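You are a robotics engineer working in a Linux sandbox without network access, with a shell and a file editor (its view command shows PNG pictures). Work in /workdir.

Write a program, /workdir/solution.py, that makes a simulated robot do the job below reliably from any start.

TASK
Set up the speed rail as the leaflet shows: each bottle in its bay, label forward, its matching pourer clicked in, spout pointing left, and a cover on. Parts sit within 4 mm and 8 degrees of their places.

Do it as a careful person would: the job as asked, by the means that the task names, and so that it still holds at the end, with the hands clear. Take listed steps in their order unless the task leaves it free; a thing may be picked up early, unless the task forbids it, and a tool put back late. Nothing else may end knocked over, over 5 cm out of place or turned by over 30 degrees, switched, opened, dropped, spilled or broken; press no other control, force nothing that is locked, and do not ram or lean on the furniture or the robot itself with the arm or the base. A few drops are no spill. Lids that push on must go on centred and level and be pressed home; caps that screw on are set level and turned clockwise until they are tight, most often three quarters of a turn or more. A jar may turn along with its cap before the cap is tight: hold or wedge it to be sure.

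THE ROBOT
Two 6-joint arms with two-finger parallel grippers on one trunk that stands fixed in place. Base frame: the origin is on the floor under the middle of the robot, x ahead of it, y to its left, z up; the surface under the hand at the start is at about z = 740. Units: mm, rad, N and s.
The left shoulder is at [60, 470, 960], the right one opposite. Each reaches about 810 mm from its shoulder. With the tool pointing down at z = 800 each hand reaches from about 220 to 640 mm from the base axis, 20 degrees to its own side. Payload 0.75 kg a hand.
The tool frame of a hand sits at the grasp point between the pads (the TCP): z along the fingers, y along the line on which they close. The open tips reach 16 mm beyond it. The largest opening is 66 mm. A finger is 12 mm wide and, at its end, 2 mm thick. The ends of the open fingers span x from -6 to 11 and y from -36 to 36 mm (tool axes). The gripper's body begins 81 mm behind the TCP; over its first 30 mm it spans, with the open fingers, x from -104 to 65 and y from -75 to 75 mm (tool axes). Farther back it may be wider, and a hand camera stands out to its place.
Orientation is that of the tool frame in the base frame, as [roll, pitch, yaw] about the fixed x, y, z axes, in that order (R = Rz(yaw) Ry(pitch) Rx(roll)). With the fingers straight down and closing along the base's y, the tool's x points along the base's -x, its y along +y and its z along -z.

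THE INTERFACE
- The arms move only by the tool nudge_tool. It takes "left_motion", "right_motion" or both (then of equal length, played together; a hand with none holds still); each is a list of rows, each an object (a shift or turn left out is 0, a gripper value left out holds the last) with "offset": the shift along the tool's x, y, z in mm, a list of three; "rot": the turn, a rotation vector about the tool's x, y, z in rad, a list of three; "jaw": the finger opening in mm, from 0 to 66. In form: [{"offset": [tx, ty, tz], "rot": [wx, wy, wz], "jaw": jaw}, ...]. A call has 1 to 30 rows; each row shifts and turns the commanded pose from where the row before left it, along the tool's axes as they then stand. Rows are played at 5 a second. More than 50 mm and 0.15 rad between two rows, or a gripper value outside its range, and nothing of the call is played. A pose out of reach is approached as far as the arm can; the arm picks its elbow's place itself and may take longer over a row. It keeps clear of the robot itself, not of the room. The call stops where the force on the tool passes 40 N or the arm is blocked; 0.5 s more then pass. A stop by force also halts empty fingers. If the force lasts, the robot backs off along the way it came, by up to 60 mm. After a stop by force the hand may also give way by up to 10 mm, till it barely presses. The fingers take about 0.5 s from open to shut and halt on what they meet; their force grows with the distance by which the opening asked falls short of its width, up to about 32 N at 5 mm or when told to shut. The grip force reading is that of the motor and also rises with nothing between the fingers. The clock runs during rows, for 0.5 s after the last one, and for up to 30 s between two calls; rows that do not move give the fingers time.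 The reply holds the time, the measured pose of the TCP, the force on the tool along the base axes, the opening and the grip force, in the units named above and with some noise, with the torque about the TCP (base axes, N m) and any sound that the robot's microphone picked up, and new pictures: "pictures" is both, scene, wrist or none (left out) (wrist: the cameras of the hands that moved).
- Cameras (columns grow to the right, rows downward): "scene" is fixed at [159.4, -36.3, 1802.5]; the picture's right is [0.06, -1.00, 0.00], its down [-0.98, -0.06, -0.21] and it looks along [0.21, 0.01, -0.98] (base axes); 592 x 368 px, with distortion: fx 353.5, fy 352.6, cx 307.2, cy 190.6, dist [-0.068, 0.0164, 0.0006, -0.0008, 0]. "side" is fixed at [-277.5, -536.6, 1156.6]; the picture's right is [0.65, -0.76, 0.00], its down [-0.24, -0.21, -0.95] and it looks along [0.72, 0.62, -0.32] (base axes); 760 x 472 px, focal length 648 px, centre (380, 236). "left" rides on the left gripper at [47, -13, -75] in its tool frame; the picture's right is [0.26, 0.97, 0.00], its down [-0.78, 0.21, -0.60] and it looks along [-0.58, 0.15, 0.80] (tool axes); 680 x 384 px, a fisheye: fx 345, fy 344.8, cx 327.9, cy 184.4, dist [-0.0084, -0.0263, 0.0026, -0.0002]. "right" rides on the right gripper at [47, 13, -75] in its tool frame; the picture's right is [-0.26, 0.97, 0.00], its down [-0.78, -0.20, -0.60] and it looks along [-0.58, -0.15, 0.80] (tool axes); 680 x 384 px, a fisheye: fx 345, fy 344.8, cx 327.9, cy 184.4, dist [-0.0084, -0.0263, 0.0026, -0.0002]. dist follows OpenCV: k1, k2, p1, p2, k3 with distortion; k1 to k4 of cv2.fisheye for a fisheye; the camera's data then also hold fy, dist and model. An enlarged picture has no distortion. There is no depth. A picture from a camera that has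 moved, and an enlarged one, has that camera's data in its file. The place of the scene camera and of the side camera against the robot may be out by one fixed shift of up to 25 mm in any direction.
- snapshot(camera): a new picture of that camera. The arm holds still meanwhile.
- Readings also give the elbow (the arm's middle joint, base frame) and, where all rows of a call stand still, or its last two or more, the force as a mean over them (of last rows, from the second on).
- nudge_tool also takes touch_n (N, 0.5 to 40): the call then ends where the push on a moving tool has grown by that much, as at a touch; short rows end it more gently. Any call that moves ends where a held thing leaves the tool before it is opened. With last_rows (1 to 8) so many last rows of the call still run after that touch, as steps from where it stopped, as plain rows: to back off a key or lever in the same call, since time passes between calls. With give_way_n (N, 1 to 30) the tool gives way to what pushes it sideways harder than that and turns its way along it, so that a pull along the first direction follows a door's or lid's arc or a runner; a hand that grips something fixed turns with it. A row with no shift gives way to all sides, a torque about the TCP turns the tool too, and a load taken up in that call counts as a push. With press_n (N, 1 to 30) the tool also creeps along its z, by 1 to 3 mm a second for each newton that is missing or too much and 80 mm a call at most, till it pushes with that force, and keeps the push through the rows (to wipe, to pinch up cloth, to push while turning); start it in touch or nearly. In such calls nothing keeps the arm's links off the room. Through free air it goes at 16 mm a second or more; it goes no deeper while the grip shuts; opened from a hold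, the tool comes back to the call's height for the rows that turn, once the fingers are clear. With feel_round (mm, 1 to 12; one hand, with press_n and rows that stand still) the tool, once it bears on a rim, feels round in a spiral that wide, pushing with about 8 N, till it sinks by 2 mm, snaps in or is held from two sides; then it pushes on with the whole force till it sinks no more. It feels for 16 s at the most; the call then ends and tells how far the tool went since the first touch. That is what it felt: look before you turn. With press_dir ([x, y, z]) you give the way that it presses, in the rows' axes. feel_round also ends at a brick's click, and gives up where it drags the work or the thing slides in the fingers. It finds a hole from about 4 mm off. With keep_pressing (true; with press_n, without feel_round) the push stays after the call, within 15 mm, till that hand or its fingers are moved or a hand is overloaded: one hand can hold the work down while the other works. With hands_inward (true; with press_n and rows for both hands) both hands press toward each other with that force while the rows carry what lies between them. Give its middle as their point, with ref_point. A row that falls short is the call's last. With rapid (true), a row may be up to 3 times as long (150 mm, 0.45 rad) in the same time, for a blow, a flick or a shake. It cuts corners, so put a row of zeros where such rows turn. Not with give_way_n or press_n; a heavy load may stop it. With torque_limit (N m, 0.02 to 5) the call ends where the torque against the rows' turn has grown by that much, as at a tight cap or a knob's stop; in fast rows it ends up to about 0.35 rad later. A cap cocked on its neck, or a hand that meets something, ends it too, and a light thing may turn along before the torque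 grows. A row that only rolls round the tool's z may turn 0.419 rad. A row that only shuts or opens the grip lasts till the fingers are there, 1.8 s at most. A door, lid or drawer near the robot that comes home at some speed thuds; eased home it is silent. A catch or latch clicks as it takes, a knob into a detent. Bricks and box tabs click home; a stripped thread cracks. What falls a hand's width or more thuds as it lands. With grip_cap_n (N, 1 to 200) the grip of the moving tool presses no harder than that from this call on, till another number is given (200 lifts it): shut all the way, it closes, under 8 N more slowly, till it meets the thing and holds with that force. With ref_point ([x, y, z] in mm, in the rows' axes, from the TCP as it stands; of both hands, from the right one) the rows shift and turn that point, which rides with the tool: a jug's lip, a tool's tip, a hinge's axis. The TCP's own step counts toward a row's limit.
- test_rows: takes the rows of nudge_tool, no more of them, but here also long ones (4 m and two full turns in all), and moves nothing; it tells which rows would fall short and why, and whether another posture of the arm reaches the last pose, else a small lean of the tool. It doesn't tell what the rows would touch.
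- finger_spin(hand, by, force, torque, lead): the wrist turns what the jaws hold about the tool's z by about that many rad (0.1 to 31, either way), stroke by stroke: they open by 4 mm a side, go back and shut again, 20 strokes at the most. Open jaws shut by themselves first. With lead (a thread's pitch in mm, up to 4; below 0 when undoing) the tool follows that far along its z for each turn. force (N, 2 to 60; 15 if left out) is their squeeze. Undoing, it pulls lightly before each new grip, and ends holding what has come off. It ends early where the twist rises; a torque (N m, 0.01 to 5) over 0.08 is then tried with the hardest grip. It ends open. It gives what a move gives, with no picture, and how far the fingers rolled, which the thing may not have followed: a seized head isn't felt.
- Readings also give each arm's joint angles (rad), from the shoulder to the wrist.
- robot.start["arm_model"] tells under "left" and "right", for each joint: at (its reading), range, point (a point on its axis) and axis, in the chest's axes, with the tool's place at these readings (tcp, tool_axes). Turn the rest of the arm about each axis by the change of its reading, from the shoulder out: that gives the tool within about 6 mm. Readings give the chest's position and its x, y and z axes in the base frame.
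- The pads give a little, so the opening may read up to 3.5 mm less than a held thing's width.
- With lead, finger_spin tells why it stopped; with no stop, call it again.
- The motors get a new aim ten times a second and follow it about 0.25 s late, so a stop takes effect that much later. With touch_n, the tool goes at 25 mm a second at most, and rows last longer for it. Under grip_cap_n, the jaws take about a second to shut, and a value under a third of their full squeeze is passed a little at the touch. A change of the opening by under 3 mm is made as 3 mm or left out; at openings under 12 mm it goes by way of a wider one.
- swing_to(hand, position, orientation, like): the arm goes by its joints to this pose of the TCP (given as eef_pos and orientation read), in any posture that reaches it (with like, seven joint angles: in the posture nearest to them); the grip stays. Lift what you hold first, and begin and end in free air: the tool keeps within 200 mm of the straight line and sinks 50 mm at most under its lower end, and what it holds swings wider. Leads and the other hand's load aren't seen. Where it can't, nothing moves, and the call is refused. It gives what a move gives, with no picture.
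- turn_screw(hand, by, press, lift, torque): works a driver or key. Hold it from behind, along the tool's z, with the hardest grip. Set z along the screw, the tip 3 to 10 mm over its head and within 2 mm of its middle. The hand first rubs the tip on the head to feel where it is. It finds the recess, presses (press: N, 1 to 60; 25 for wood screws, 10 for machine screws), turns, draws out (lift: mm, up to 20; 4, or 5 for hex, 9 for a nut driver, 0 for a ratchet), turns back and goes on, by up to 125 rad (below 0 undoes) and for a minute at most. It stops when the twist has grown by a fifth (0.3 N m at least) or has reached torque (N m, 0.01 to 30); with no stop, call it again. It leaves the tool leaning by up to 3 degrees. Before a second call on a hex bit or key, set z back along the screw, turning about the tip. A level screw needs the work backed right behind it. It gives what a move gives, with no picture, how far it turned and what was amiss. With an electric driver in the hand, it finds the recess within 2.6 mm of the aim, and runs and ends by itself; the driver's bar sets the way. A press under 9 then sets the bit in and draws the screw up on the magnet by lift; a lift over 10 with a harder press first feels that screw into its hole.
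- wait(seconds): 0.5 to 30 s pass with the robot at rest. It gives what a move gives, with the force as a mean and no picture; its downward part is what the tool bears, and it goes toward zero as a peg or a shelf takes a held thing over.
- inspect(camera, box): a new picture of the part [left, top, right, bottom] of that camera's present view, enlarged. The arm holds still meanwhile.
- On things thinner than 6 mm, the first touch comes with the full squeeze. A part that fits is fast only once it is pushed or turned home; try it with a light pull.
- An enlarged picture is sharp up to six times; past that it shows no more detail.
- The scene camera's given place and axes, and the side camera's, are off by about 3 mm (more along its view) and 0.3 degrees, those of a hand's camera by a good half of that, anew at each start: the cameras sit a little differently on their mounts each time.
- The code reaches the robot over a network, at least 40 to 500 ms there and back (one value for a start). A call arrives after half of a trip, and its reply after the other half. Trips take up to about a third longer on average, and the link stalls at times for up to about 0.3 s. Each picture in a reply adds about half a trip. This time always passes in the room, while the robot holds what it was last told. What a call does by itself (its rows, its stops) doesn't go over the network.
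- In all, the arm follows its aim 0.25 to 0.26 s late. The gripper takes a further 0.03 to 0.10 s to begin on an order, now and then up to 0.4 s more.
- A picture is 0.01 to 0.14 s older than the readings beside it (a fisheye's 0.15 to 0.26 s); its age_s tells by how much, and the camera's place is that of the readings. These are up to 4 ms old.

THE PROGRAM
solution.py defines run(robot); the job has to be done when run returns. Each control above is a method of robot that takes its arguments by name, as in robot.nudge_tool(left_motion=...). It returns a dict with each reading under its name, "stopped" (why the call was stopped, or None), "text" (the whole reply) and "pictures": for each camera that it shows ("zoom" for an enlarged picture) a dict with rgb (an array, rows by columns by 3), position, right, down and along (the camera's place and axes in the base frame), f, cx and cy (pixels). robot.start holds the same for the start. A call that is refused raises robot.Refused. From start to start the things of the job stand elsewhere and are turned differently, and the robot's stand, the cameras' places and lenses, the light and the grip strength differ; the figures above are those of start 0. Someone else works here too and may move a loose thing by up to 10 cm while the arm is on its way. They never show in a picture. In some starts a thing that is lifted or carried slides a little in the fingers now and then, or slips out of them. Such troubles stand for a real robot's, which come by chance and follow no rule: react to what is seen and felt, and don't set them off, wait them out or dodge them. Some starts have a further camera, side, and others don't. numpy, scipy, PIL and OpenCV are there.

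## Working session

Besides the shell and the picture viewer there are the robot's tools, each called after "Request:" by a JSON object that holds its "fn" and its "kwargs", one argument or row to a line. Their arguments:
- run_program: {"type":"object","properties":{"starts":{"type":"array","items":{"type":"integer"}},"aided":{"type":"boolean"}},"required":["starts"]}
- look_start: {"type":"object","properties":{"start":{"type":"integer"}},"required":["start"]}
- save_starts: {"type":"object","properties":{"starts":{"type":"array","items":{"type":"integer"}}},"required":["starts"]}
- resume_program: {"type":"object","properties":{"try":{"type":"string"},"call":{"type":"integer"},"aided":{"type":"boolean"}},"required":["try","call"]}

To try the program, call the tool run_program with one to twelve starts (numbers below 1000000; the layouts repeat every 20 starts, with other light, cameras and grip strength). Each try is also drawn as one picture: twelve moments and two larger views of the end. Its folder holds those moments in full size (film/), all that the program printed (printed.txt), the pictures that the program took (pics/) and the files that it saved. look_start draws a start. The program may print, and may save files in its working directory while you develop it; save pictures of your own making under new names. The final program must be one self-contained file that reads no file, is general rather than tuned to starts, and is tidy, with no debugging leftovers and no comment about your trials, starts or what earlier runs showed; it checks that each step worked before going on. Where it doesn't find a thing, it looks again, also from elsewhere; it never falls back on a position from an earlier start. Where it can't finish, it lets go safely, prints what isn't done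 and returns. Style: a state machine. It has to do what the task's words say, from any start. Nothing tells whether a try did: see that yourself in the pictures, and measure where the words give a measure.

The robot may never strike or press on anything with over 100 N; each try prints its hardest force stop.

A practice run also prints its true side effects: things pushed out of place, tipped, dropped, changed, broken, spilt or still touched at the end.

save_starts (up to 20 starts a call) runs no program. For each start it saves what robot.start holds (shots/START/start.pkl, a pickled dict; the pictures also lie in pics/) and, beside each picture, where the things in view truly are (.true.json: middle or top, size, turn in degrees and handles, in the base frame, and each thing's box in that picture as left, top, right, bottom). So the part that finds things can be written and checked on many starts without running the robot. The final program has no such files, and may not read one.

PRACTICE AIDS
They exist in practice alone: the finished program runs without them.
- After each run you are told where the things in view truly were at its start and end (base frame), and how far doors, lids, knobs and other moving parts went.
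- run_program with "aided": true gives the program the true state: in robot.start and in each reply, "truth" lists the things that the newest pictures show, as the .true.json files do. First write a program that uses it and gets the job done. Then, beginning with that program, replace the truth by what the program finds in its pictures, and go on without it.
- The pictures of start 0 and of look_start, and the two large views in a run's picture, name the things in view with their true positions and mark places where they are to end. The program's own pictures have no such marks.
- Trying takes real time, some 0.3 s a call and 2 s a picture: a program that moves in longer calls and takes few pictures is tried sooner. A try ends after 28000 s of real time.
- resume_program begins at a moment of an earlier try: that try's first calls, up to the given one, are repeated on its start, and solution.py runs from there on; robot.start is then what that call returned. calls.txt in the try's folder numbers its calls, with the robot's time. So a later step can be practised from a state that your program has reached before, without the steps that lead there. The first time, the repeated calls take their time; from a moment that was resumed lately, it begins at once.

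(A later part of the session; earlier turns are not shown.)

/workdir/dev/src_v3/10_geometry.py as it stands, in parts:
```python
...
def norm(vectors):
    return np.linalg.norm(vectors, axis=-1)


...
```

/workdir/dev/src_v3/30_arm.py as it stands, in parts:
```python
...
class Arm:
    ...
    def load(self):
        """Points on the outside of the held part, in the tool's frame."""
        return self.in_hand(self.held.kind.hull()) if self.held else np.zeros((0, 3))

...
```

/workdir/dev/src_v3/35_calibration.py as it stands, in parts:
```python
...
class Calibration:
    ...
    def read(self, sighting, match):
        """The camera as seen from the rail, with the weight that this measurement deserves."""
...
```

Request:
{"fn": "run_program", "kwargs": {
  "starts": [18,19,20,21,22,23],
  "aided": true
}}

```text
start 18: the program ran to its end; ended at 1526 s after 975 calls; force stops 0; side effects: none; picture: runs/025_start18/film.png
truly, at the start (base frame, mm): gin batch bottle middle [599.0, -320.0, 820.0], turned 63.0 degrees; dust cover middle [467.0, -6.0, 771.0], turned 110.0 degrees; rum batch bottle middle [461.0, 107.0, 820.0], turned -106.0 degrees; dust cover middle [436.0, -102.0, 771.0], turned 169.0 degrees; lime batch bottle middle [445.0, -351.0, 820.0], turned -75.0 degrees; dust cover middle [432.0, -180.0, 771.0], turned 96.0 degrees; syrup batch bottle middle [528.0, 291.0, 820.0], turned -149.0 degrees; dust cover middle [342.0, -196.0, 771.0], turned 164.0 degrees; berry batch bottle middle [428.0, 282.0, 820.0], turned 17.0 degrees; dust cover middle [372.0, -298.0, 771.0], turned -149.0 degrees; blue pourer middle [316.0, 35.0, 789.0], turned -63.0 degrees; red pourer middle [311.0, -69.0, 789.0], turned -143.0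 degrees; green pourer middle [321.0, 139.0, 789.0], turned -18.0 degrees; yellow pourer middle [318.0, 87.0, 789.0], turned -93.0 degrees; purple pourer middle [314.0, -17.0, 789.0], turned -113.0 degrees; pourer block middle [316.0, 35.0, 756.0], turned -93.0 degrees
truly, at the end (base frame, mm): gin batch bottle middle [558.0, 109.0, 824.0], turned -89.0 degrees; dust cover middle [558.0, 110.0, 938.0], turned 110.0 degrees; rum batch bottle middle [559.0, 27.0, 824.0], turned -91.0 degrees; dust cover middle [559.0, 27.0, 938.0], turned -179.0 degrees; lime batch bottle middle [560.0, -61.0, 824.0], turned -90.0 degrees; dust cover middle [560.0, -60.0, 938.0], turned 36.0 degrees; syrup batch bottle middle [562.0, -144.0, 824.0], turned -91.0 degrees; dust cover middle [561.0, -145.0, 938.0], turned -145.0 degrees; berry batch bottle middle [562.0, -231.0, 824.0], turned -90.0 degrees; dust cover middle [562.0, -231.0, 938.0], turned 150.0 degrees; blue pourer middle [558.0, 109.0, 921.0], turned -87.0 degrees; red pourer middle [559.0, 27.0, 921.0], turned -87.0 degrees; green pourer middle [560.0, -61.0, 921.0], turned -86.0 degrees; yellow pourer middle [562.0, -144.0, 921.0], turned -91.0 degrees; purple pourer middle [562.0, -231.0, 921.0], turned -90.0 degrees; valve block middle [330.0, 730.0, 750.0], turned -90.0 degrees
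pick: the berry cover is not where it was

start 19: the program ran to its end; ended at 1262 s after 1021 calls; force stops 5, the hardest at 40 N; side effects: none; picture: runs/025_start19/film.png
truly, at the start (base frame, mm): gin batch bottle middle [577.0, -186.0, 820.0], turned 174.0 degrees; dust cover middle [274.0, 34.0, 771.0], turned 94.0 degrees; rum batch bottle middle [463.0, 425.0, 820.0], turned 104.0 degrees; dust cover middle [379.0, 49.0, 771.0], turned -161.0 degrees; lime batch bottle middle [387.0, -148.0, 820.0], turned -135.0 degrees; dust cover middle [308.0, -49.0, 771.0], turned 75.0 degrees; syrup batch bottle middle [518.0, 541.0, 820.0], turned 58.0 degrees; dust cover middle [383.0, -68.0, 771.0], turned -30.0 degrees; berry batch bottle middle [326.0, 483.0, 820.0], turned 134.0 degrees; dust cover middle [308.0, -199.0, 771.0], turned 60.0 degrees; blue pourer middle [368.0, 241.0, 789.0], turned -85.0 degrees; red pourer middle [324.0, 147.0, 789.0], turned -165.0 degrees; green pourer middle [412.0, 335.0, 789.0], turned -40.0 degrees; yellow pourer middle [390.0, 288.0, 789.0], turned -115.0 degrees; purple pourer middle [346.0, 194.0, 789.0], turned -135.0 degrees; pourer block middle [368.0, 241.0, 756.0], turned -115.0 degrees
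truly, at the end (base frame, mm): gin batch bottle middle [511.0, 310.0, 824.0], turned -90.0 degrees; dust cover middle [511.0, 225.0, 938.0], turned 95.0 degrees; rum batch bottle middle [511.0, 225.0, 824.0], turned -89.0 degrees; dust cover middle [511.0, 310.0, 938.0], turned -162.0 degrees; lime batch bottle middle [512.0, 142.0, 824.0], turned -93.0 degrees; dust cover middle [513.0, 142.0, 938.0], turned 75.0 degrees; syrup batch bottle middle [512.0, 53.0, 824.0], turned -90.0 degrees; dust cover middle [511.0, 53.0, 938.0], turned -19.0 degrees; berry batch bottle middle [512.0, -29.0, 824.0], turned -91.0 degrees; dust cover middle [511.0, -30.0, 938.0], turned 1.0 degrees; blue pourer middle [511.0, 310.0, 921.0], turned -89.0 degrees; red pourer middle [511.0, 225.0, 921.0], turned -89.0 degrees; green pourer middle [512.0, 142.0, 921.0], turned -86.0 degrees; yellow pourer middle [512.0, 53.0, 921.0], turned -92.0 degrees; purple pourer middle [512.0, -29.0, 921.0], turned -89.0 degrees; ice strainer middle [300.0, 750.0, 765.0], turned 90.0 degrees
carry: stopped in row 2 (left hand): the force on the tool passed its limit at 40 N (the readings are from after the stop); the commanded pose is now the measured one
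carry: stopped in row 4 (left hand): the force on the tool passed its limit at 40 N (the readings are from after the stop); the commanded pose is now the measured one
carry: stopped in row 4 (left hand): the force on the tool passed its limit at 40 N (the readings are from after the stop); the commanded pose is now the measured one
carry: stopped in row 5 (left hand): the force on the tool passed its limit at 40 N (the readings are from after the stop); the commanded pose is now the measured one
insert: stopped in row 1 (left hand): the force on the tool passed its limit at 40 N (the readings are from after the stop); the commanded pose is now the measured one
check: the lime pourer does not sit right yet

start 20: the program ran to its end; ended at 1360 s after 1018 calls; force stops 0; side effects: none; picture: runs/025_start20/film.png
truly, at the start (base frame, mm): gin batch bottle middle [605.0, -235.0, 820.0], turned -22.0 degrees; dust cover middle [318.0, 90.0, 771.0], turned 146.0 degrees; rum batch bottle middle [412.0, 362.0, 820.0], turned 23.0 degrees; dust cover middle [365.0, 7.0, 771.0], turned 121.0 degrees; lime batch bottle middle [356.0, -255.0, 820.0], turned -109.0 degrees; dust cover middle [250.0, -121.0, 771.0], turned 132.0 degrees; syrup batch bottle middle [514.0, 360.0, 820.0], turned -89.0 degrees; dust cover middle [228.0, -62.0, 771.0], turned -92.0 degrees; berry batch bottle middle [285.0, 402.0, 820.0], turned 71.0 degrees; dust cover middle [271.0, -252.0, 771.0], turned -16.0 degrees; blue pourer middle [220.0, 125.0, 789.0], turned -60.0 degrees; red pourer middle [221.0, 21.0, 789.0], turned -140.0 degrees; green pourer middle [219.0, 229.0, 789.0], turned -15.0 degrees; yellow pourer middle [220.0, 177.0, 789.0], turned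 -90.0 degrees; purple pourer middle [220.0, 73.0, 789.0], turned -110.0 degrees; pourer block middle [220.0, 125.0, 756.0], turned -90.0 degrees
truly, at the end (base frame, mm): gin batch bottle middle [459.0, 208.0, 824.0], turned -90.0 degrees; dust cover middle [459.0, 208.0, 938.0], turned 147.0 degrees; rum batch bottle middle [462.0, 125.0, 824.0], turned -90.0 degrees; dust cover middle [461.0, 125.0, 938.0], turned 121.0 degrees; lime batch bottle middle [458.0, 39.0, 824.0], turned -95.0 degrees; dust cover middle [459.0, -46.0, 938.0], turned 62.0 degrees; syrup batch bottle middle [459.0, -46.0, 824.0], turned -90.0 degrees; dust cover middle [458.0, 39.0, 938.0], turned -1.0 degrees; berry batch bottle middle [462.0, -130.0, 824.0], turned -90.0 degrees; dust cover middle [462.0, -129.0, 938.0], turned 54.0 degrees; blue pourer middle [459.0, 208.0, 921.0], turned -91.0 degrees; red pourer middle [462.0, 125.0, 921.0], turned -90.0 degrees; green pourer middle [458.0, 39.0, 921.0], turned -86.0 degrees; yellow pourer middle [459.0, -46.0, 921.0], turned -90.0 degrees; purple pourer middle [462.0, -130.0, 921.0], turned -91.0 degrees; ice strainer middle [250.0, 650.0, 765.0], turned 90.0 degrees
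check: the lime pourer does not sit right yet

start 21: the program ran to its end; ended at 1233 s after 988 calls; force stops 0; side effects: none; picture: runs/025_start21/film.png
truly, at the start (base frame, mm): gin batch bottle middle [627.0, -343.0, 820.0], turned -172.0 degrees; dust cover middle [363.0, -128.0, 771.0], turned 88.0 degrees; rum batch bottle middle [464.0, 191.0, 820.0], turned -130.0 degrees; dust cover middle [428.0, -209.0, 771.0], turned 43.0 degrees; lime batch bottle middle [487.0, -353.0, 820.0], turned 13.0 degrees; dust cover middle [353.0, -200.0, 771.0], turned 64.0 degrees; syrup batch bottle middle [530.0, 320.0, 820.0], turned -62.0 degrees; dust cover middle [332.0, -275.0, 771.0], turned -118.0 degrees; berry batch bottle middle [353.0, 274.0, 820.0], turned -87.0 degrees; dust cover middle [327.0, -370.0, 771.0], turned 99.0 degrees; blue pourer middle [363.0, 49.0, 789.0], turned -56.0 degrees; red pourer middle [370.0, -55.0, 789.0], turned -136.0 degrees; green pourer middle [356.0, 153.0, 789.0], turned -11.0 degrees; yellow pourer middle [359.0, 101.0, 789.0], turned -86.0 degrees; purple pourer middle [366.0, -3.0, 789.0], turned -106.0 degrees; pourer block middle [363.0, 49.0, 756.0], turned -86.0 degrees
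truly, at the end (base frame, mm): gin batch bottle middle [560.0, 110.0, 824.0], turned -91.0 degrees; dust cover middle [560.0, 111.0, 938.0], turned 118.0 degrees; rum batch bottle middle [559.0, 26.0, 824.0], turned -89.0 degrees; dust cover middle [560.0, -63.0, 938.0], turned -26.0 degrees; lime batch bottle middle [560.0, -63.0, 824.0], turned -90.0 degrees; dust cover middle [560.0, 27.0, 938.0], turned 116.0 degrees; syrup batch bottle middle [561.0, -147.0, 824.0], turned -90.0 degrees; dust cover middle [560.0, -147.0, 938.0], turned -47.0 degrees; berry batch bottle middle [561.0, -233.0, 824.0], turned -89.0 degrees; dust cover middle [560.0, -233.0, 938.0], turned 48.0 degrees; blue pourer middle [560.0, 110.0, 921.0], turned -91.0 degrees; red pourer middle [559.0, 26.0, 921.0], turned -90.0 degrees; green pourer middle [560.0, -63.0, 921.0], turned -85.0 degrees; yellow pourer middle [561.0, -147.0, 921.0], turned -90.0 degrees; purple pourer middle [561.0, -233.0, 921.0], turned -90.0 degrees; valve block middle [330.0, 730.0, 750.0], turned -90.0 degrees
pick: the rum cover is not where it was

start 22: the program ran to its end; ended at 1353 s after 1061 calls; force stops 0; side effects: none; picture: runs/025_start22/film.png
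truly, at the start (base frame, mm): gin batch bottle middle [435.0, -251.0, 820.0], turned -26.0 degrees; dust cover middle [268.0, -136.0, 771.0], turned 113.0 degrees; rum batch bottle middle [581.0, 263.0, 820.0], turned 95.0 degrees; dust cover middle [403.0, -109.0, 771.0], turned -84.0 degrees; lime batch bottle middle [406.0, -344.0, 820.0], turned 59.0 degrees; dust cover middle [350.0, -103.0, 771.0], turned 94.0 degrees; syrup batch bottle middle [534.0, 372.0, 820.0], turned -142.0 degrees; dust cover middle [415.0, -173.0, 771.0], turned 108.0 degrees; berry batch bottle middle [356.0, 335.0, 820.0], turned -41.0 degrees; dust cover middle [353.0, -208.0, 771.0], turned 137.0 degrees; blue pourer middle [286.0, 127.0, 789.0], turned -55.0 degrees; red pourer middle [295.0, 24.0, 789.0], turned -135.0 degrees; green pourer middle [276.0, 231.0, 789.0], turned -10.0 degrees; yellow pourer middle [281.0, 179.0, 789.0], turned -85.0 degrees; purple pourer middle [290.0, 76.0, 789.0], turned -105.0 degrees; pourer block middle [286.0, 127.0, 756.0], turned -85.0 degrees
truly, at the end (base frame, mm): gin batch bottle middle [511.0, 159.0, 824.0], turned -90.0 degrees; dust cover middle [508.0, -10.0, 938.0], turned 28.0 degrees; rum batch bottle middle [512.0, 75.0, 824.0], turned -87.0 degrees; dust cover middle [511.0, 76.0, 938.0], turned -44.0 degrees; lime batch bottle middle [507.0, -9.0, 824.0], turned -95.0 degrees; dust cover middle [511.0, 158.0, 938.0], turned 93.0 degrees; syrup batch bottle middle [512.0, -95.0, 824.0], turned -90.0 degrees; dust cover middle [512.0, -95.0, 938.0], turned 166.0 degrees; berry batch bottle middle [513.0, -179.0, 824.0], turned -91.0 degrees; dust cover middle [513.0, -179.0, 938.0], turned 168.0 degrees; blue pourer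 middle [511.0, 159.0, 921.0], turned -91.0 degrees; red pourer middle [512.0, 75.0, 921.0], turned -93.0 degrees; green pourer middle [507.0, -9.0, 921.0], turned -88.0 degrees; yellow pourer middle [512.0, -95.0, 921.0], turned -90.0 degrees; purple pourer middle [513.0, -179.0, 921.0], turned -90.0 degrees; ice strainer middle [300.0, 600.0, 765.0], turned 90.0 degrees
check: the rum pourer does not sit right yet
recover: 66.1 is not a number from 0 to 66
check: the lime pourer does not sit right yet
recover: 66.1 is not a number from 0 to 66

start 23: the program ran to its end; ended at 1502 s after 1045 calls; force stops 0; side effects: none; picture: runs/025_start23/film.png
truly, at the start (base frame, mm): gin batch bottle middle [587.0, -181.0, 820.0], turned 8.0 degrees; dust cover middle [327.0, 191.0, 771.0], turned 56.0 degrees; rum batch bottle middle [372.0, 402.0, 820.0], turned 91.0 degrees; dust cover middle [366.0, -89.0, 771.0], turned -130.0 degrees; lime batch bottle middle [442.0, -144.0, 820.0], turned 62.0 degrees; dust cover middle [365.0, -177.0, 771.0], turned 65.0 degrees; syrup batch bottle middle [484.0, 424.0, 820.0], turned -34.0 degrees; dust cover middle [228.0, -120.0, 771.0], turned 100.0 degrees; berry batch bottle middle [357.0, 500.0, 820.0], turned -55.0 degrees; dust cover middle [237.0, -195.0, 771.0], turned 67.0 degrees; blue pourer middle [236.0, 238.0, 789.0], turned -61.0 degrees; red pourer middle [234.0, 134.0, 789.0], turned -141.0 degrees; green pourer middle [238.0, 342.0, 789.0], turned -16.0 degrees; yellow pourer middle [237.0, 290.0, 789.0], turned -91.0 degrees; purple pourer middle [235.0, 186.0, 789.0], turned -111.0 degrees; pourer block middle [236.0, 238.0, 756.0], turned -91.0 degrees
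truly, at the end (base frame, mm): gin batch bottle middle [462.0, 310.0, 824.0], turned -91.0 degrees; dust cover middle [463.0, 311.0, 938.0], turned 55.0 degrees; rum batch bottle middle [461.0, 226.0, 824.0], turned -89.0 degrees; dust cover middle [461.0, 226.0, 938.0], turned -130.0 degrees; lime batch bottle middle [461.0, 142.0, 824.0], turned -91.0 degrees; dust cover middle [462.0, 55.0, 938.0], turned 123.0 degrees; syrup batch bottle middle [462.0, 55.0, 824.0], turned -90.0 degrees; dust cover middle [461.0, 143.0, 938.0], turned -161.0 degrees; berry batch bottle middle [462.0, -29.0, 824.0], turned -91.0 degrees; dust cover middle [462.0, -30.0, 938.0], turned -25.0 degrees; blue pourer middle [462.0, 310.0, 921.0], turned -89.0 degrees; red pourer middle [461.0, 226.0, 921.0], turned -90.0 degrees; green pourer middle [461.0, 142.0, 921.0], turned -87.0 degrees; yellow pourer middle [462.0, 55.0, 921.0], turned -92.0 degrees; purple pourer middle [462.0, -29.0, 921.0], turned -90.0 degrees; ice strainer middle [250.0, 750.0, 765.0], turned 90.0 degrees
truly, parts that move: light switch rocker turns from -7 (shut) to 7 (open) degrees: 7 at the start, 7 to 7 on the way, 7 at the end
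check: the lime pourer does not sit right yet
carry: out of reach
carry: out of reach
carry: out of reach
```

```bash
cd /workdir; grep -B6 -A3 "TROUBLE \(carry\|insert\)" runs/025_start19/out.txt | grep -v "  see\|  down" | cut -c1-150; echo; grep -B7 -A3 "TROUBLE carry" runs/025_start23/out.txt | grep -v "  see\|  down"| cut -c1-170; echo; grep -A24 "MOVE rum pourer" runs/025_start22/out.txt | grep -v "  see" | cut -c1-150
```

```text
[346] MOVE lime bottle left [-60.    44.    44.75] [ 386.09 -147.04  740.43] [509.26 140.58 744.  ] True
[350] sight 103.92 lime bottle: [-1.34 -1.12  2.79] 0±2
[354] at hold [ 0.48 -0.35 -0.09]
[355] grip 25.7 27.2 [ 0.83 -0.51  0.15] lime bottle: [-1.34 -1.12  2.79] 0±2
[356] lifted 25.7 [ 0.67 -0.23 29.51]
[357] TROUBLE carry stopped in row 2 (left hand): the force on the tool passed its limit at 40 N (the readings are from after the stop); the commanded
[359] in hand [-1.3   1.39  1.2 ] [-0.03 -0.07 -0.  ] was [-1.9   2.44  2.69] 0.2 tilt 3 now [-3.19  3.83  3.9 ] 0.2 tilt 3
[362] TROUBLE carry stopped in row 4 (left hand): the force on the tool passed its limit at 40 N (the readings are from after the stop); the commanded
[364] in hand [ 0.18 -0.56 -0.02] [-0.1  -0.07 -0.  ] was [-5.64  6.39  3.75] -0.1 tilt 5 now [-5.46  5.83  3.72] -0.1 tilt 5
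[367] TROUBLE carry stopped in row 4 (left hand): the force on the tool passed its limit at 40 N (the readings are from after the stop); the commanded
[369] in hand [ 0.17 -0.01  0.03] [-0.12 -0.02  0.01] was [-6.18  8.12  3.97] -0.0 tilt 6 now [-6.01  8.11  4.01] -0.0 tilt 6
[371] TROUBLE carry stopped in row 5 (left hand): the force on the tool passed its limit at 40 N (the readings are from after the stop); the commanded
[373] in hand [ 0.22 -0.33  0.04] [-0.05 -0.05 -0.  ] was [-3.35  3.46  3.5 ] -0.4 tilt 2 now [-3.13  3.13  3.54] -0.4 tilt 2
[378] in hand [-0.61  0.31  0.33] [ 0.06  0.04 -0.  ] was [-1.59  1.01  4.21] -0.1 tilt 1 now [-2.2   1.31  4.54] -0.1 tilt 1
[382] TROUBLE insert stopped in row 1 (left hand): the force on the tool passed its limit at 40 N (the readings are from after the stop); the commande
[384] in hand [ 0.4  -0.11 -0.31] [-0.07 -0.02  0.  ] was [-2.53  1.98  4.23] 0.0 tilt 1 now [-2.13  1.87  3.92] 0.0 tilt 1

[615] sight 1.0 berry pourer: [ 2.49 -5.66  0.57] -0±1
[620] at hold [ 0.49 -0.27 -0.08]
[621] grip 24.0 26.6 [ 0.46  0.51 -0.35] berry pourer: [ 1.49 -5.66  0.57] -0±1
[622] lifted 24.0 [ 0.28  0.83 43.28]
[626] sight 1.51 berry bottle: [-0.48 -7.79  1.15] -1±2
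[626] TROUBLE carry out of reach 
[628] in hand [ 0.09 -2.16 -0.52] [ 0.15 -0.49 -0.93] was [ 1.09 -4.6   2.18] -0.1 tilt 10 now [ 1.18 -6.76  1.66] -1.0 tilt 10
[632] sight 1.52 berry bottle: [-0.76 -7.76  1.25] -1±2
[632] TROUBLE carry out of reach 
[634] in hand [ 0.28  0.05 -0.45] [ 0.17 -0.3   0.12] was [ 1.19 -7.37  1.24] -1.2 tilt 10 now [ 1.46 -7.32  0.79] -1.1 tilt 10
[638] sight 1.52 berry bottle: [-0.19 -7.77  1.31] -1±2
[638] TROUBLE carry out of reach 
[640] in hand [-0.15 -1.65  0.28] [ 0.2   0.09 -0.19] was [ 1.01 -7.16  1.25] -1.3 tilt 10 now [ 0.87 -8.82  1.53] -1.5 tilt 10

[525] MOVE rum pourer left [-90.    24.    42.77] [297.63  23.11 772.08] [514.72  74.56 904.3 ] True
[528] sight 1.0 rum pourer: [ 2.32 -2.08  0.16] 0±1
[533] at hold [-0.31  0.08 -0.12]
[534] grip 24.4 24.0 [-0.62 -1.   -0.47] rum pourer: [ 2.32 -1.08  0.16] 0±1
[535] lifted 24.4 [-1.05 -0.34 42.82]
[538] sight 1.84 rum bottle: [ 2.58 -1.36  1.04] -0±2
[541] in hand [ 0.85 -0.66  1.95] [ 0.22 -0.05 -1.38] was [ 1.62 -1.28 -0.18] -0.2 tilt 1 now [ 2.47 -1.94  1.77] -1.6 tilt 1
[547] entry [-0.1  -0.02  0.72]
[548]   down 21.0 [-0.43  0.95 -0.7 ] [ 0.9 -0.8  2.9] 
[549]   down 14.0 [ 0.02  0.85 -0.39] [ 0.1 -0.7  3.5] 
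[550]   down 7.0 [-0.11  1.01 -0.09] [ 0.  -0.1  3.3] 
[551]   down 0.0 [0.55 0.61 3.17] [-2.2  2.8  4.8] 
[552]   press 7 [0.4  0.75 3.02] [ 0.01 -0.29 -0.17] [-1.1  0.3 12.1] 
[553]   press 12 [-0.65  1.39  2.19] [ 0.19  0.07 -0.21] [ 0.3 -0.4 15.9] heard: snap
[562] sight 1.0 rum pourer: [ 2.35 -1.46  1.25] -0±1
[562] CHECK rum pourer [-0.24  0.9   1.25] -6.81 ([512.0, 77.0, 904.3], 83.0, 0)
[562] TROUBLE check the rum pourer does not sit right yet 
[562] TROUBLE recover 66.1 is not a number from 0 to 66 
[576] missing []
[576] MOVE rum pourer left [-50.    24.     6.81] [514.35  75.54 905.55] [514.58  74.64 904.3 ] True
[579] sight 1.0 rum pourer: [ 2.69 -2.16  1.97] -0±1
[584] at hold [0.86 0.   0.84]
[585] grip 24.1 24.0 [ 1.31 -1.24  0.84] rum pourer: [ 1.69 -2.16  1.97] -0±1
[586] trim 3.64 [ 0.06 -3.2   0.12 -0.01 -0.01 -0.01] [ 2.4 -2.5  2.9]
[587]   press 4 [-1.11 -1.43 -0.06] [-0.   -0.31  0.16] [ 9.5 -8.5  7.5] 
[595] sight 1.0 rum pourer: [ 2.28 -1.2   1.33] -0±1
[595] CHECK rum pourer [-0.31 -0.84  1.33] -3.04 ([512.0, 75.0, 904.3], 87.0, 0)
[607] missing []
[607] MOVE gin pourer left [-70.    12.   -39.03] [288.45 126.99 772.07] [512.99 157.71 904.3 ] True
[610] sight 1.0 gin pourer: [ 2.08 -0.95 -0.26] 1±1
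[616] at hold [-1.01 -0.18 -0.33]
[617] grip 24.1 24.4 [-0.57 -0.06 -0.32] gin pourer: [ 3.08 -0.95 -0.26] 1±1
[618] lifted 24.1 [-0.37  1.44 42.36]
[621] sight 1.59 gin bottle: [ 3.68 -1.63  0.97] -0±2
[624] in hand [-0.48  0.19  1.83] [ 0.04  0.   -1.19] was [ 2.91 -1.39  0.39] 0.8 tilt 0 now [ 2.43 -1.2   2.22] -0.4 tilt 0
[627] entry [ 0.22  0.3  -0.93]
[628]   down 21.0 [-0.16 -0.73 -0.86] [-1.   1.3  2.5] 
[629]   down 14.0 [-0.5  -0.7  -1.85] [15.7 -9.8  0.9] 
[630]   down 7.0 [-0.05 -0.69 -0.77] [15.2 -8.1  1.2] 
```

```bash
cd /workdir; cat dev/t3.py; cat dev/tr.py
```

```text
exec(open('/workdir/dev/lib.py').read())
def show(run,a,b):
    R=Run(run)
    for i in range(a-1,b):
        n,tag,k,o=R.log[i]
        if n!='nudge_tool': print(i+1,n); continue
        h='left' if 'left_motion' in k else 'right'
        rows=k[h+'_motion']
        print(i+1,h,len(rows),np.sum([r.get('offset',[0,0,0]) for r in rows],0),np.array(o[h+'_eef_pos']),'F',np.array(o[h+'_contact_force']),'q',np.delete(o[h+'_joint angles'],2),o['stopped'])
if __name__=='__main__': show(sys.argv[1],int(sys.argv[2]),int(sys.argv[3]))
exec(open('/workdir/dev/lib.py').read())
R=Run(sys.argv[1]); nm=sys.argv[2]
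for n in range(int(sys.argv[3]),int(sys.argv[4])+1):
    name,tag,k,o=R.log[n-1]; T=[t for t in o.get('truth') or [] if nm in t['name']]
    print(n,name,k.get('camera',''),o.get('left_gripper_width'),o.get('right_gripper_width'),[(t['centre'],t['yaw'],t['tilt']) for t in T],[l for l in o['text'].split('\n') if 'heard' in l or 'stopped' in l])
```

```bash
cd /workdir; python dev/t3.py 025_start19 353 392 | cut -c1-190; echo; python dev/tr.py 025_start23 "purple pourer" 615 641 | cut -c1-150; grep -n "^\[6[0-9][0-9]\] MOVE" runs/025_start23/out.txt | cut -c1-150
```

```text
353 left 2 [ 0.86  2.2  15.05] [ 382.2 -138.6  909.1] F [-7.4 13.9 -0.7] q [ 1.09  0.81  0.99 -0.04  0.57  0.05] None
354 left 2 [ 0.89  0.78 15.61] [ 388.5 -147.7  896.1] F [-7.  13.8 -0.8] q [ 1.09  0.88  0.91 -0.04  0.59  0.05] None
355 left 3 [0 0 0] [ 388.8 -147.8  896.3] F [-7.9 14.5 -0.3] q [ 1.09  0.88  0.9  -0.04  0.6   0.05] None
356 left 9 [-74.08  -0.81 -66.97] [ 388.1 -147.7  925.7] F [ 15.3 -29.6 -15.3] q [ 1.09  0.88  0.79 -0.03  0.75  0.03] None
357 left 30 [ 49.7  293.09 -11.61] [ 387.6 -146.5  923.3] F [-9.9 17.4 -5. ] q [ 1.09  0.88  0.8  -0.03  0.75  0.04] stopped in row 2 (left hand): the force on the tool passed its limit at 4
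358 left 1 [0 0 0] [ 387.6 -146.4  923.1] F [-9.7 17.8 -4.9] q [ 1.09  0.88  0.79 -0.03  0.76  0.04] None
359 inspect
360 left 6 [-35.99  -0.61 -37.76] [ 386.6 -146.7  948.8] F [ 0.6 -2.4 -9.6] q [ 1.09  0.88  0.71 -0.02  0.85  0.02] None
361 swing_to
362 left 30 [ 47.22 296.68  -2.94] [ 386.4 -140.9  936.3] F [-7.7 15.4 -5.8] q [ 1.1   0.88  0.74 -0.07  0.85  0.1 ] stopped in row 4 (left hand): the force on the tool passed its limit at 4
363 left 1 [0 0 0] [ 387.  -140.8  936.4] F [-7.3 14.7 -5.2] q [ 1.09  0.88  0.74 -0.07  0.85  0.1 ] None
364 inspect
365 left 4 [-19.51  -0.02 -21.66] [ 388.6 -141.5  961.7] F [-1.7  2.9 -4.6] q [ 1.09  0.88  0.66 -0.06  0.93  0.09] None
366 swing_to
367 left 30 [ 50.18 296.12 -21.5 ] [ 387.5 -133.5  941.7] F [-7.4 12.5 -5.3] q [ 1.1   0.87  0.72 -0.13  0.92  0.19] stopped in row 4 (left hand): the force on the tool passed its limit at 4
368 left 1 [0 0 0] [ 388.6 -133.2  942. ] F [-7.1 13.4 -5.1] q [ 1.1   0.87  0.72 -0.13  0.92  0.19] None
369 inspect
370 swing_to
371 left 5 [-27.34  -6.9  -11.  ] [ 388.5 -146.6  936. ] F [ 1.7 -5.1 -0.7] q [ 1.09  0.87  0.77 -0.04  0.78  0.04] stopped in row 5 (left hand): the force on the tool passed its limit at 40
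372 left 1 [0 0 0] [ 388.5 -146.6  935.7] F [-2.4  4.4 -2.5] q [ 1.09  0.87  0.77 -0.04  0.78  0.04] None
373 inspect
374 left 5 [-27.43  -0.33 -28.32] [ 389.3 -146.8  961.9] F [-4.6  9.5 -7.8] q [ 1.09  0.87  0.68 -0.04  0.87  0.04] None
375 swing_to
376 left 2 [ 5.16 -1.01  6.85] [ 388.7 -150.6  950.3] F [ 15.3 -29.4  -3.4] q [ 1.09  0.87  0.74 -0.02  0.79  0.03] None
377 left 1 [0 0 0] [ 388.7 -150.7  950.5] F [ 14.6 -28.4  -4.2] q [ 1.09  0.87  0.74 -0.02  0.79  0.03] None
378 inspect
379 left 1 [-2.54  1.97 -2.38] [ 388.3 -150.1  944.7] F [ 17.8 -35.1  -6.2] q [ 1.09  0.87  0.76 -0.02  0.77  0.02] None
380 left 2 [-13.5    1.86 -10.08] [ 391.2 -149.7  947.5] F [ 11.  -20.5 -12.3] q [ 1.09  0.87  0.76 -0.04  0.77  0.04] None
381 left 1 [-3.57 -1.74 -4.34] [ 389.  -151.2  951.2] F [ 11.3 -23.6 -14.3] q [ 1.09  0.87  0.74 -0.02  0.78  0.03] None
382 left 1 [12.73  1.03  9.42] [ 388.1 -149.1  947.3] F [-8.4 17.1 -5.8] q [ 1.09  0.87  0.75 -0.02  0.79  0.03] stopped in row 1 (left hand): the force on the tool passed its limit at 40 N 
383 left 1 [0 0 0] [ 388.  -149.2  947.2] F [-2.6  5.1 -2. ] q [ 1.09  0.87  0.75 -0.02  0.79  0.03] None
384 inspect
385 left 3 [-14.54  -0.27 -13.61] [ 389.1 -151.   963.9] F [-7.8 16.2 -6.7] q [ 1.09  0.87  0.7  -0.02  0.83  0.03] None
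386 swing_to
387 left 2 [ 1.12  1.16 -0.41] [ 389.1 -150.6  951.7] F [ 14.9 -28.4  -4.5] q [ 1.09  0.87  0.74 -0.02  0.79  0.03] None
388 left 1 [0 0 0] [ 389.  -150.5  951.9] F [ 14.  -28.6  -4.5] q [ 1.09  0.86  0.74 -0.02  0.79  0.03] None
389 inspect
390 left 1 [4.81 0.83 4.91] [ 390.1 -150.6  949.1] F [ 10.5 -19.8  -5.3] q [ 1.09  0.86  0.76 -0.03  0.77  0.03] None
391 left 1 [ 4.44 -0.17  3.77] [ 389.7 -150.2  940.3] F [ 13.3 -26.4  -4.3] q [ 1.09  0.86  0.79 -0.03  0.74  0.04] None
392 left 1 [3.3  0.07 3.13] [ 389.5 -150.1  937.1] F [ 14.5 -26.4  -5.3] q [ 1.09  0.86  0.8  -0.03  0.72  0.04] None

615 inspect left None None [([235.0, 186.0, 789.0], -111.0, 0)] []
616 nudge_tool  34.9 65.9 [([235.0, 186.0, 789.0], -111.0, 0)] []
617 nudge_tool  34.9 65.9 [([235.0, 186.0, 789.0], -111.0, 0)] []
618 nudge_tool  34.9 65.9 [([235.0, 186.0, 789.0], -111.0, 0)] []
619 nudge_tool  34.9 65.9 [([235.0, 186.0, 789.0], -111.0, 0)] []
620 nudge_tool  34.9 65.9 [([235.0, 186.0, 789.0], -111.0, 0)] []
621 nudge_tool  24.0 65.9 [([236.0, 186.0, 789.0], -111.0, 0)] []
622 nudge_tool  24.0 65.9 [([236.0, 187.0, 832.0], -110.0, 1)] []
623 nudge_tool  24.0 65.9 [([316.0, 89.0, 919.0], 115.0, 4)] []
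624 nudge_tool  24.0 65.9 [([405.0, 51.0, 955.0], 39.0, 10)] []
625 nudge_tool  24.0 65.9 [([406.0, 51.0, 955.0], 39.0, 10)] []
626 inspect left None None [([406.0, 51.0, 955.0], 39.0, 10)] []
627 nudge_tool  24.0 65.9 [([406.0, 51.0, 955.0], 39.0, 10)] []
628 inspect left None None [([406.0, 51.0, 955.0], 39.0, 10)] []
629 swing_to  24.0 65.9 [([406.0, 51.0, 955.0], 39.0, 10)] []
630 nudge_tool  24.0 65.9 [([404.0, 53.0, 951.0], 39.0, 10)] []
631 nudge_tool  24.0 65.9 [([404.0, 53.0, 951.0], 39.0, 10)] []
632 inspect left None None [([404.0, 53.0, 951.0], 39.0, 10)] []
633 nudge_tool  24.0 65.9 [([404.0, 53.0, 951.0], 39.0, 10)] []
634 inspect left None None [([404.0, 53.0, 951.0], 39.0, 10)] []
635 swing_to  24.0 65.9 [([404.0, 53.0, 950.0], 39.0, 10)] []
636 nudge_tool  24.0 65.9 [([404.0, 52.0, 954.0], 39.0, 10)] []
637 nudge_tool  24.0 65.9 [([405.0, 52.0, 954.0], 39.0, 10)] []
638 inspect left None None [([405.0, 52.0, 954.0], 39.0, 10)] []
639 nudge_tool  24.0 65.9 [([405.0, 52.0, 954.0], 39.0, 10)] []
640 inspect left None None [([405.0, 52.0, 954.0], 39.0, 10)] []
641 swing_to  24.0 65.9 [([405.0, 52.0, 954.0], 39.0, 10)] []
226:[613] MOVE berry pourer left [ 110.     34.   -145.53] [238.32 180.85 772.08] [459.93 -38.97 904.3 ] True
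258:[678] MOVE gin pourer left [ 80.    12.   -30.47] [239.71 233.03 772.06] [465.54 302.63 904.3 ] True
```

```bash
cd /workdir; python dev/tr.py 025_start22 "red pourer" 546 560 | cut -c1-130; python dev/tr.py 025_start22 "rum batch" 546 560 | cut -c1-130 | sed -n '1p;8,12p'; python dev/tr.py 023_start10 "purple pourer" 480 492 | cut -c1-130; cat > dev/t20.py <<'E'
exec(open('/workdir/dev/lib.py').read())
out=[]
for d in sorted(glob.glob('/workdir/runs/02[3-9]_start*/log.pkl')):
    start,log,_=pickle.load(open(d,'rb'))
    for n,tag,k,o in log:
        if n=='nudge_tool':
            h='left' if 'left_motion' in k else 'right'; w=o[h+'_gripper_width']
            out.append((o[h+'_joint angles'][3],norm(np.array(o[h+'_contact_force'])),25.2<w<27.5,bool(o['stopped'] and 'force' in o['stopped'])))
out=np.array(out)
for a in np.arange(.6,1.2,.05):
    for b in (0,1):
        x=out[(out[:,0]>=a)&(out[:,0]<a+.05)&(out[:,2]==b)]
        print(f'{a:.2f} bottle{b} n={len(x):4d}',*(np.percentile(x[:,1],[50,95,100]).round() if len(x) else []),int(x[:,3].sum()),end=' | ')
    print()
E
python dev/t20.py
```

```text
546 nudge_tool  24.4 66.1 [([511.0, 75.0, 949.0], -89.0, 1)] []
547 nudge_tool  24.4 66.1 [([512.0, 77.0, 947.0], -89.0, 1)] []
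548 nudge_tool  24.1 66.1 [([512.0, 77.0, 939.0], -96.0, 0)] []
549 nudge_tool  24.1 66.1 [([512.0, 78.0, 932.0], -96.0, 0)] []
550 nudge_tool  24.1 66.1 [([512.0, 78.0, 926.0], -96.0, 0)] []
551 nudge_tool  24.1 66.1 [([513.0, 77.0, 922.0], -96.0, 1)] []
552 nudge_tool  24.1 66.1 [([512.0, 77.0, 922.0], -96.0, 1)] []
553 nudge_tool  24.1 66.1 [([512.0, 78.0, 921.0], -96.0, 0)] ['heard: snap']
554 nudge_tool  24.1 66.1 [([512.0, 78.0, 921.0], -97.0, 0)] []
555 nudge_tool  39.2 66.1 [([512.0, 77.0, 921.0], -97.0, 0)] []
556 nudge_tool  39.2 66.1 [([512.0, 77.0, 921.0], -97.0, 0)] []
557 nudge_tool  39.2 66.1 [([512.0, 77.0, 921.0], -97.0, 0)] []
558 nudge_tool  39.2 66.1 [([512.0, 77.0, 921.0], -97.0, 0)] []
559 nudge_tool  39.2 66.1 [([512.0, 77.0, 921.0], -97.0, 0)] []
560 nudge_tool  66.1 66.1 [([512.0, 77.0, 921.0], -97.0, 0)] []
546 nudge_tool  24.4 66.1 [([512.0, 76.0, 824.0], -90.0, 0)] []
553 nudge_tool  24.1 66.1 [([512.0, 77.0, 824.0], -90.0, 0)] ['heard: snap']
554 nudge_tool  24.1 66.1 [([512.0, 77.0, 824.0], -90.0, 0)] []
555 nudge_tool  39.2 66.1 [([512.0, 77.0, 824.0], -90.0, 0)] []
556 nudge_tool  39.2 66.1 [([512.0, 77.0, 824.0], -90.0, 0)] []
557 nudge_tool  39.2 66.1 [([512.0, 77.0, 824.0], -90.0, 0)] []
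480 nudge_tool  66.0 24.0 [([461.0, -130.0, 948.0], -86.0, 1)] []
481 nudge_tool  66.0 24.0 [([461.0, -131.0, 940.0], -85.0, 1)] []
482 nudge_tool  66.0 24.0 [([462.0, -130.0, 934.0], -85.0, 1)] []
483 nudge_tool  66.0 24.0 [([461.0, -130.0, 926.0], -85.0, 1)] []
484 nudge_tool  66.0 24.0 [([462.0, -130.0, 922.0], -85.0, 1)] []
485 nudge_tool  66.0 24.0 [([462.0, -130.0, 922.0], -85.0, 0)] []
486 nudge_tool  66.0 24.0 [([461.0, -131.0, 921.0], -84.0, 0)] ['heard: snap']
487 nudge_tool  66.0 24.0 [([461.0, -131.0, 921.0], -84.0, 0)] []
488 nudge_tool  66.0 38.9 [([461.0, -130.0, 921.0], -84.0, 0)] []
489 nudge_tool  66.0 38.9 [([461.0, -130.0, 921.0], -84.0, 0)] []
490 nudge_tool  66.0 38.9 [([461.0, -130.0, 921.0], -84.0, 0)] []
491 nudge_tool  66.0 38.9 [([461.0, -130.0, 921.0], -84.0, 0)] []
492 nudge_tool  66.0 66.0 [([461.0, -130.0, 921.0], -84.0, 0)] []
0.60 bottle0 n=   0 0 | 0.60 bottle1 n=   0 0 | 
0.65 bottle0 n=   0 0 | 0.65 bottle1 n=   2 9.0 13.0 13.0 0 | 
0.70 bottle0 n=   8 17.0 18.0 18.0 0 | 0.70 bottle1 n=  11 19.0 33.0 33.0 2 | 
0.75 bottle0 n=  48 17.0 22.0 23.0 0 | 0.75 bottle1 n=  14 21.0 38.0 40.0 3 | 
0.80 bottle0 n= 150 16.0 19.0 22.0 0 | 0.80 bottle1 n=  14 20.0 26.0 31.0 0 | 
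0.85 bottle0 n= 214 15.0 20.0 27.0 0 | 0.85 bottle1 n=  39 17.0 21.0 31.0 0 | 
0.90 bottle0 n= 310 14.0 19.0 27.0 0 | 0.90 bottle1 n=  76 10.0 23.0 36.0 0 | 
0.95 bottle0 n= 334 13.0 19.0 24.0 0 | 0.95 bottle1 n= 148 8.0 19.0 24.0 0 | 
1.00 bottle0 n= 398 12.0 18.0 26.0 0 | 1.00 bottle1 n= 169 3.0 19.0 22.0 0 | 
1.05 bottle0 n= 507 11.0 17.0 26.0 0 | 1.05 bottle1 n= 190 3.0 17.0 21.0 0 | 
1.10 bottle0 n= 634 11.0 17.0 28.0 0 | 1.10 bottle1 n= 197 5.0 16.0 21.0 0 | 
1.15 bottle0 n= 634 9.0 17.0 26.0 0 | 1.15 bottle1 n= 200 4.0 15.0 19.0 0 | 
```

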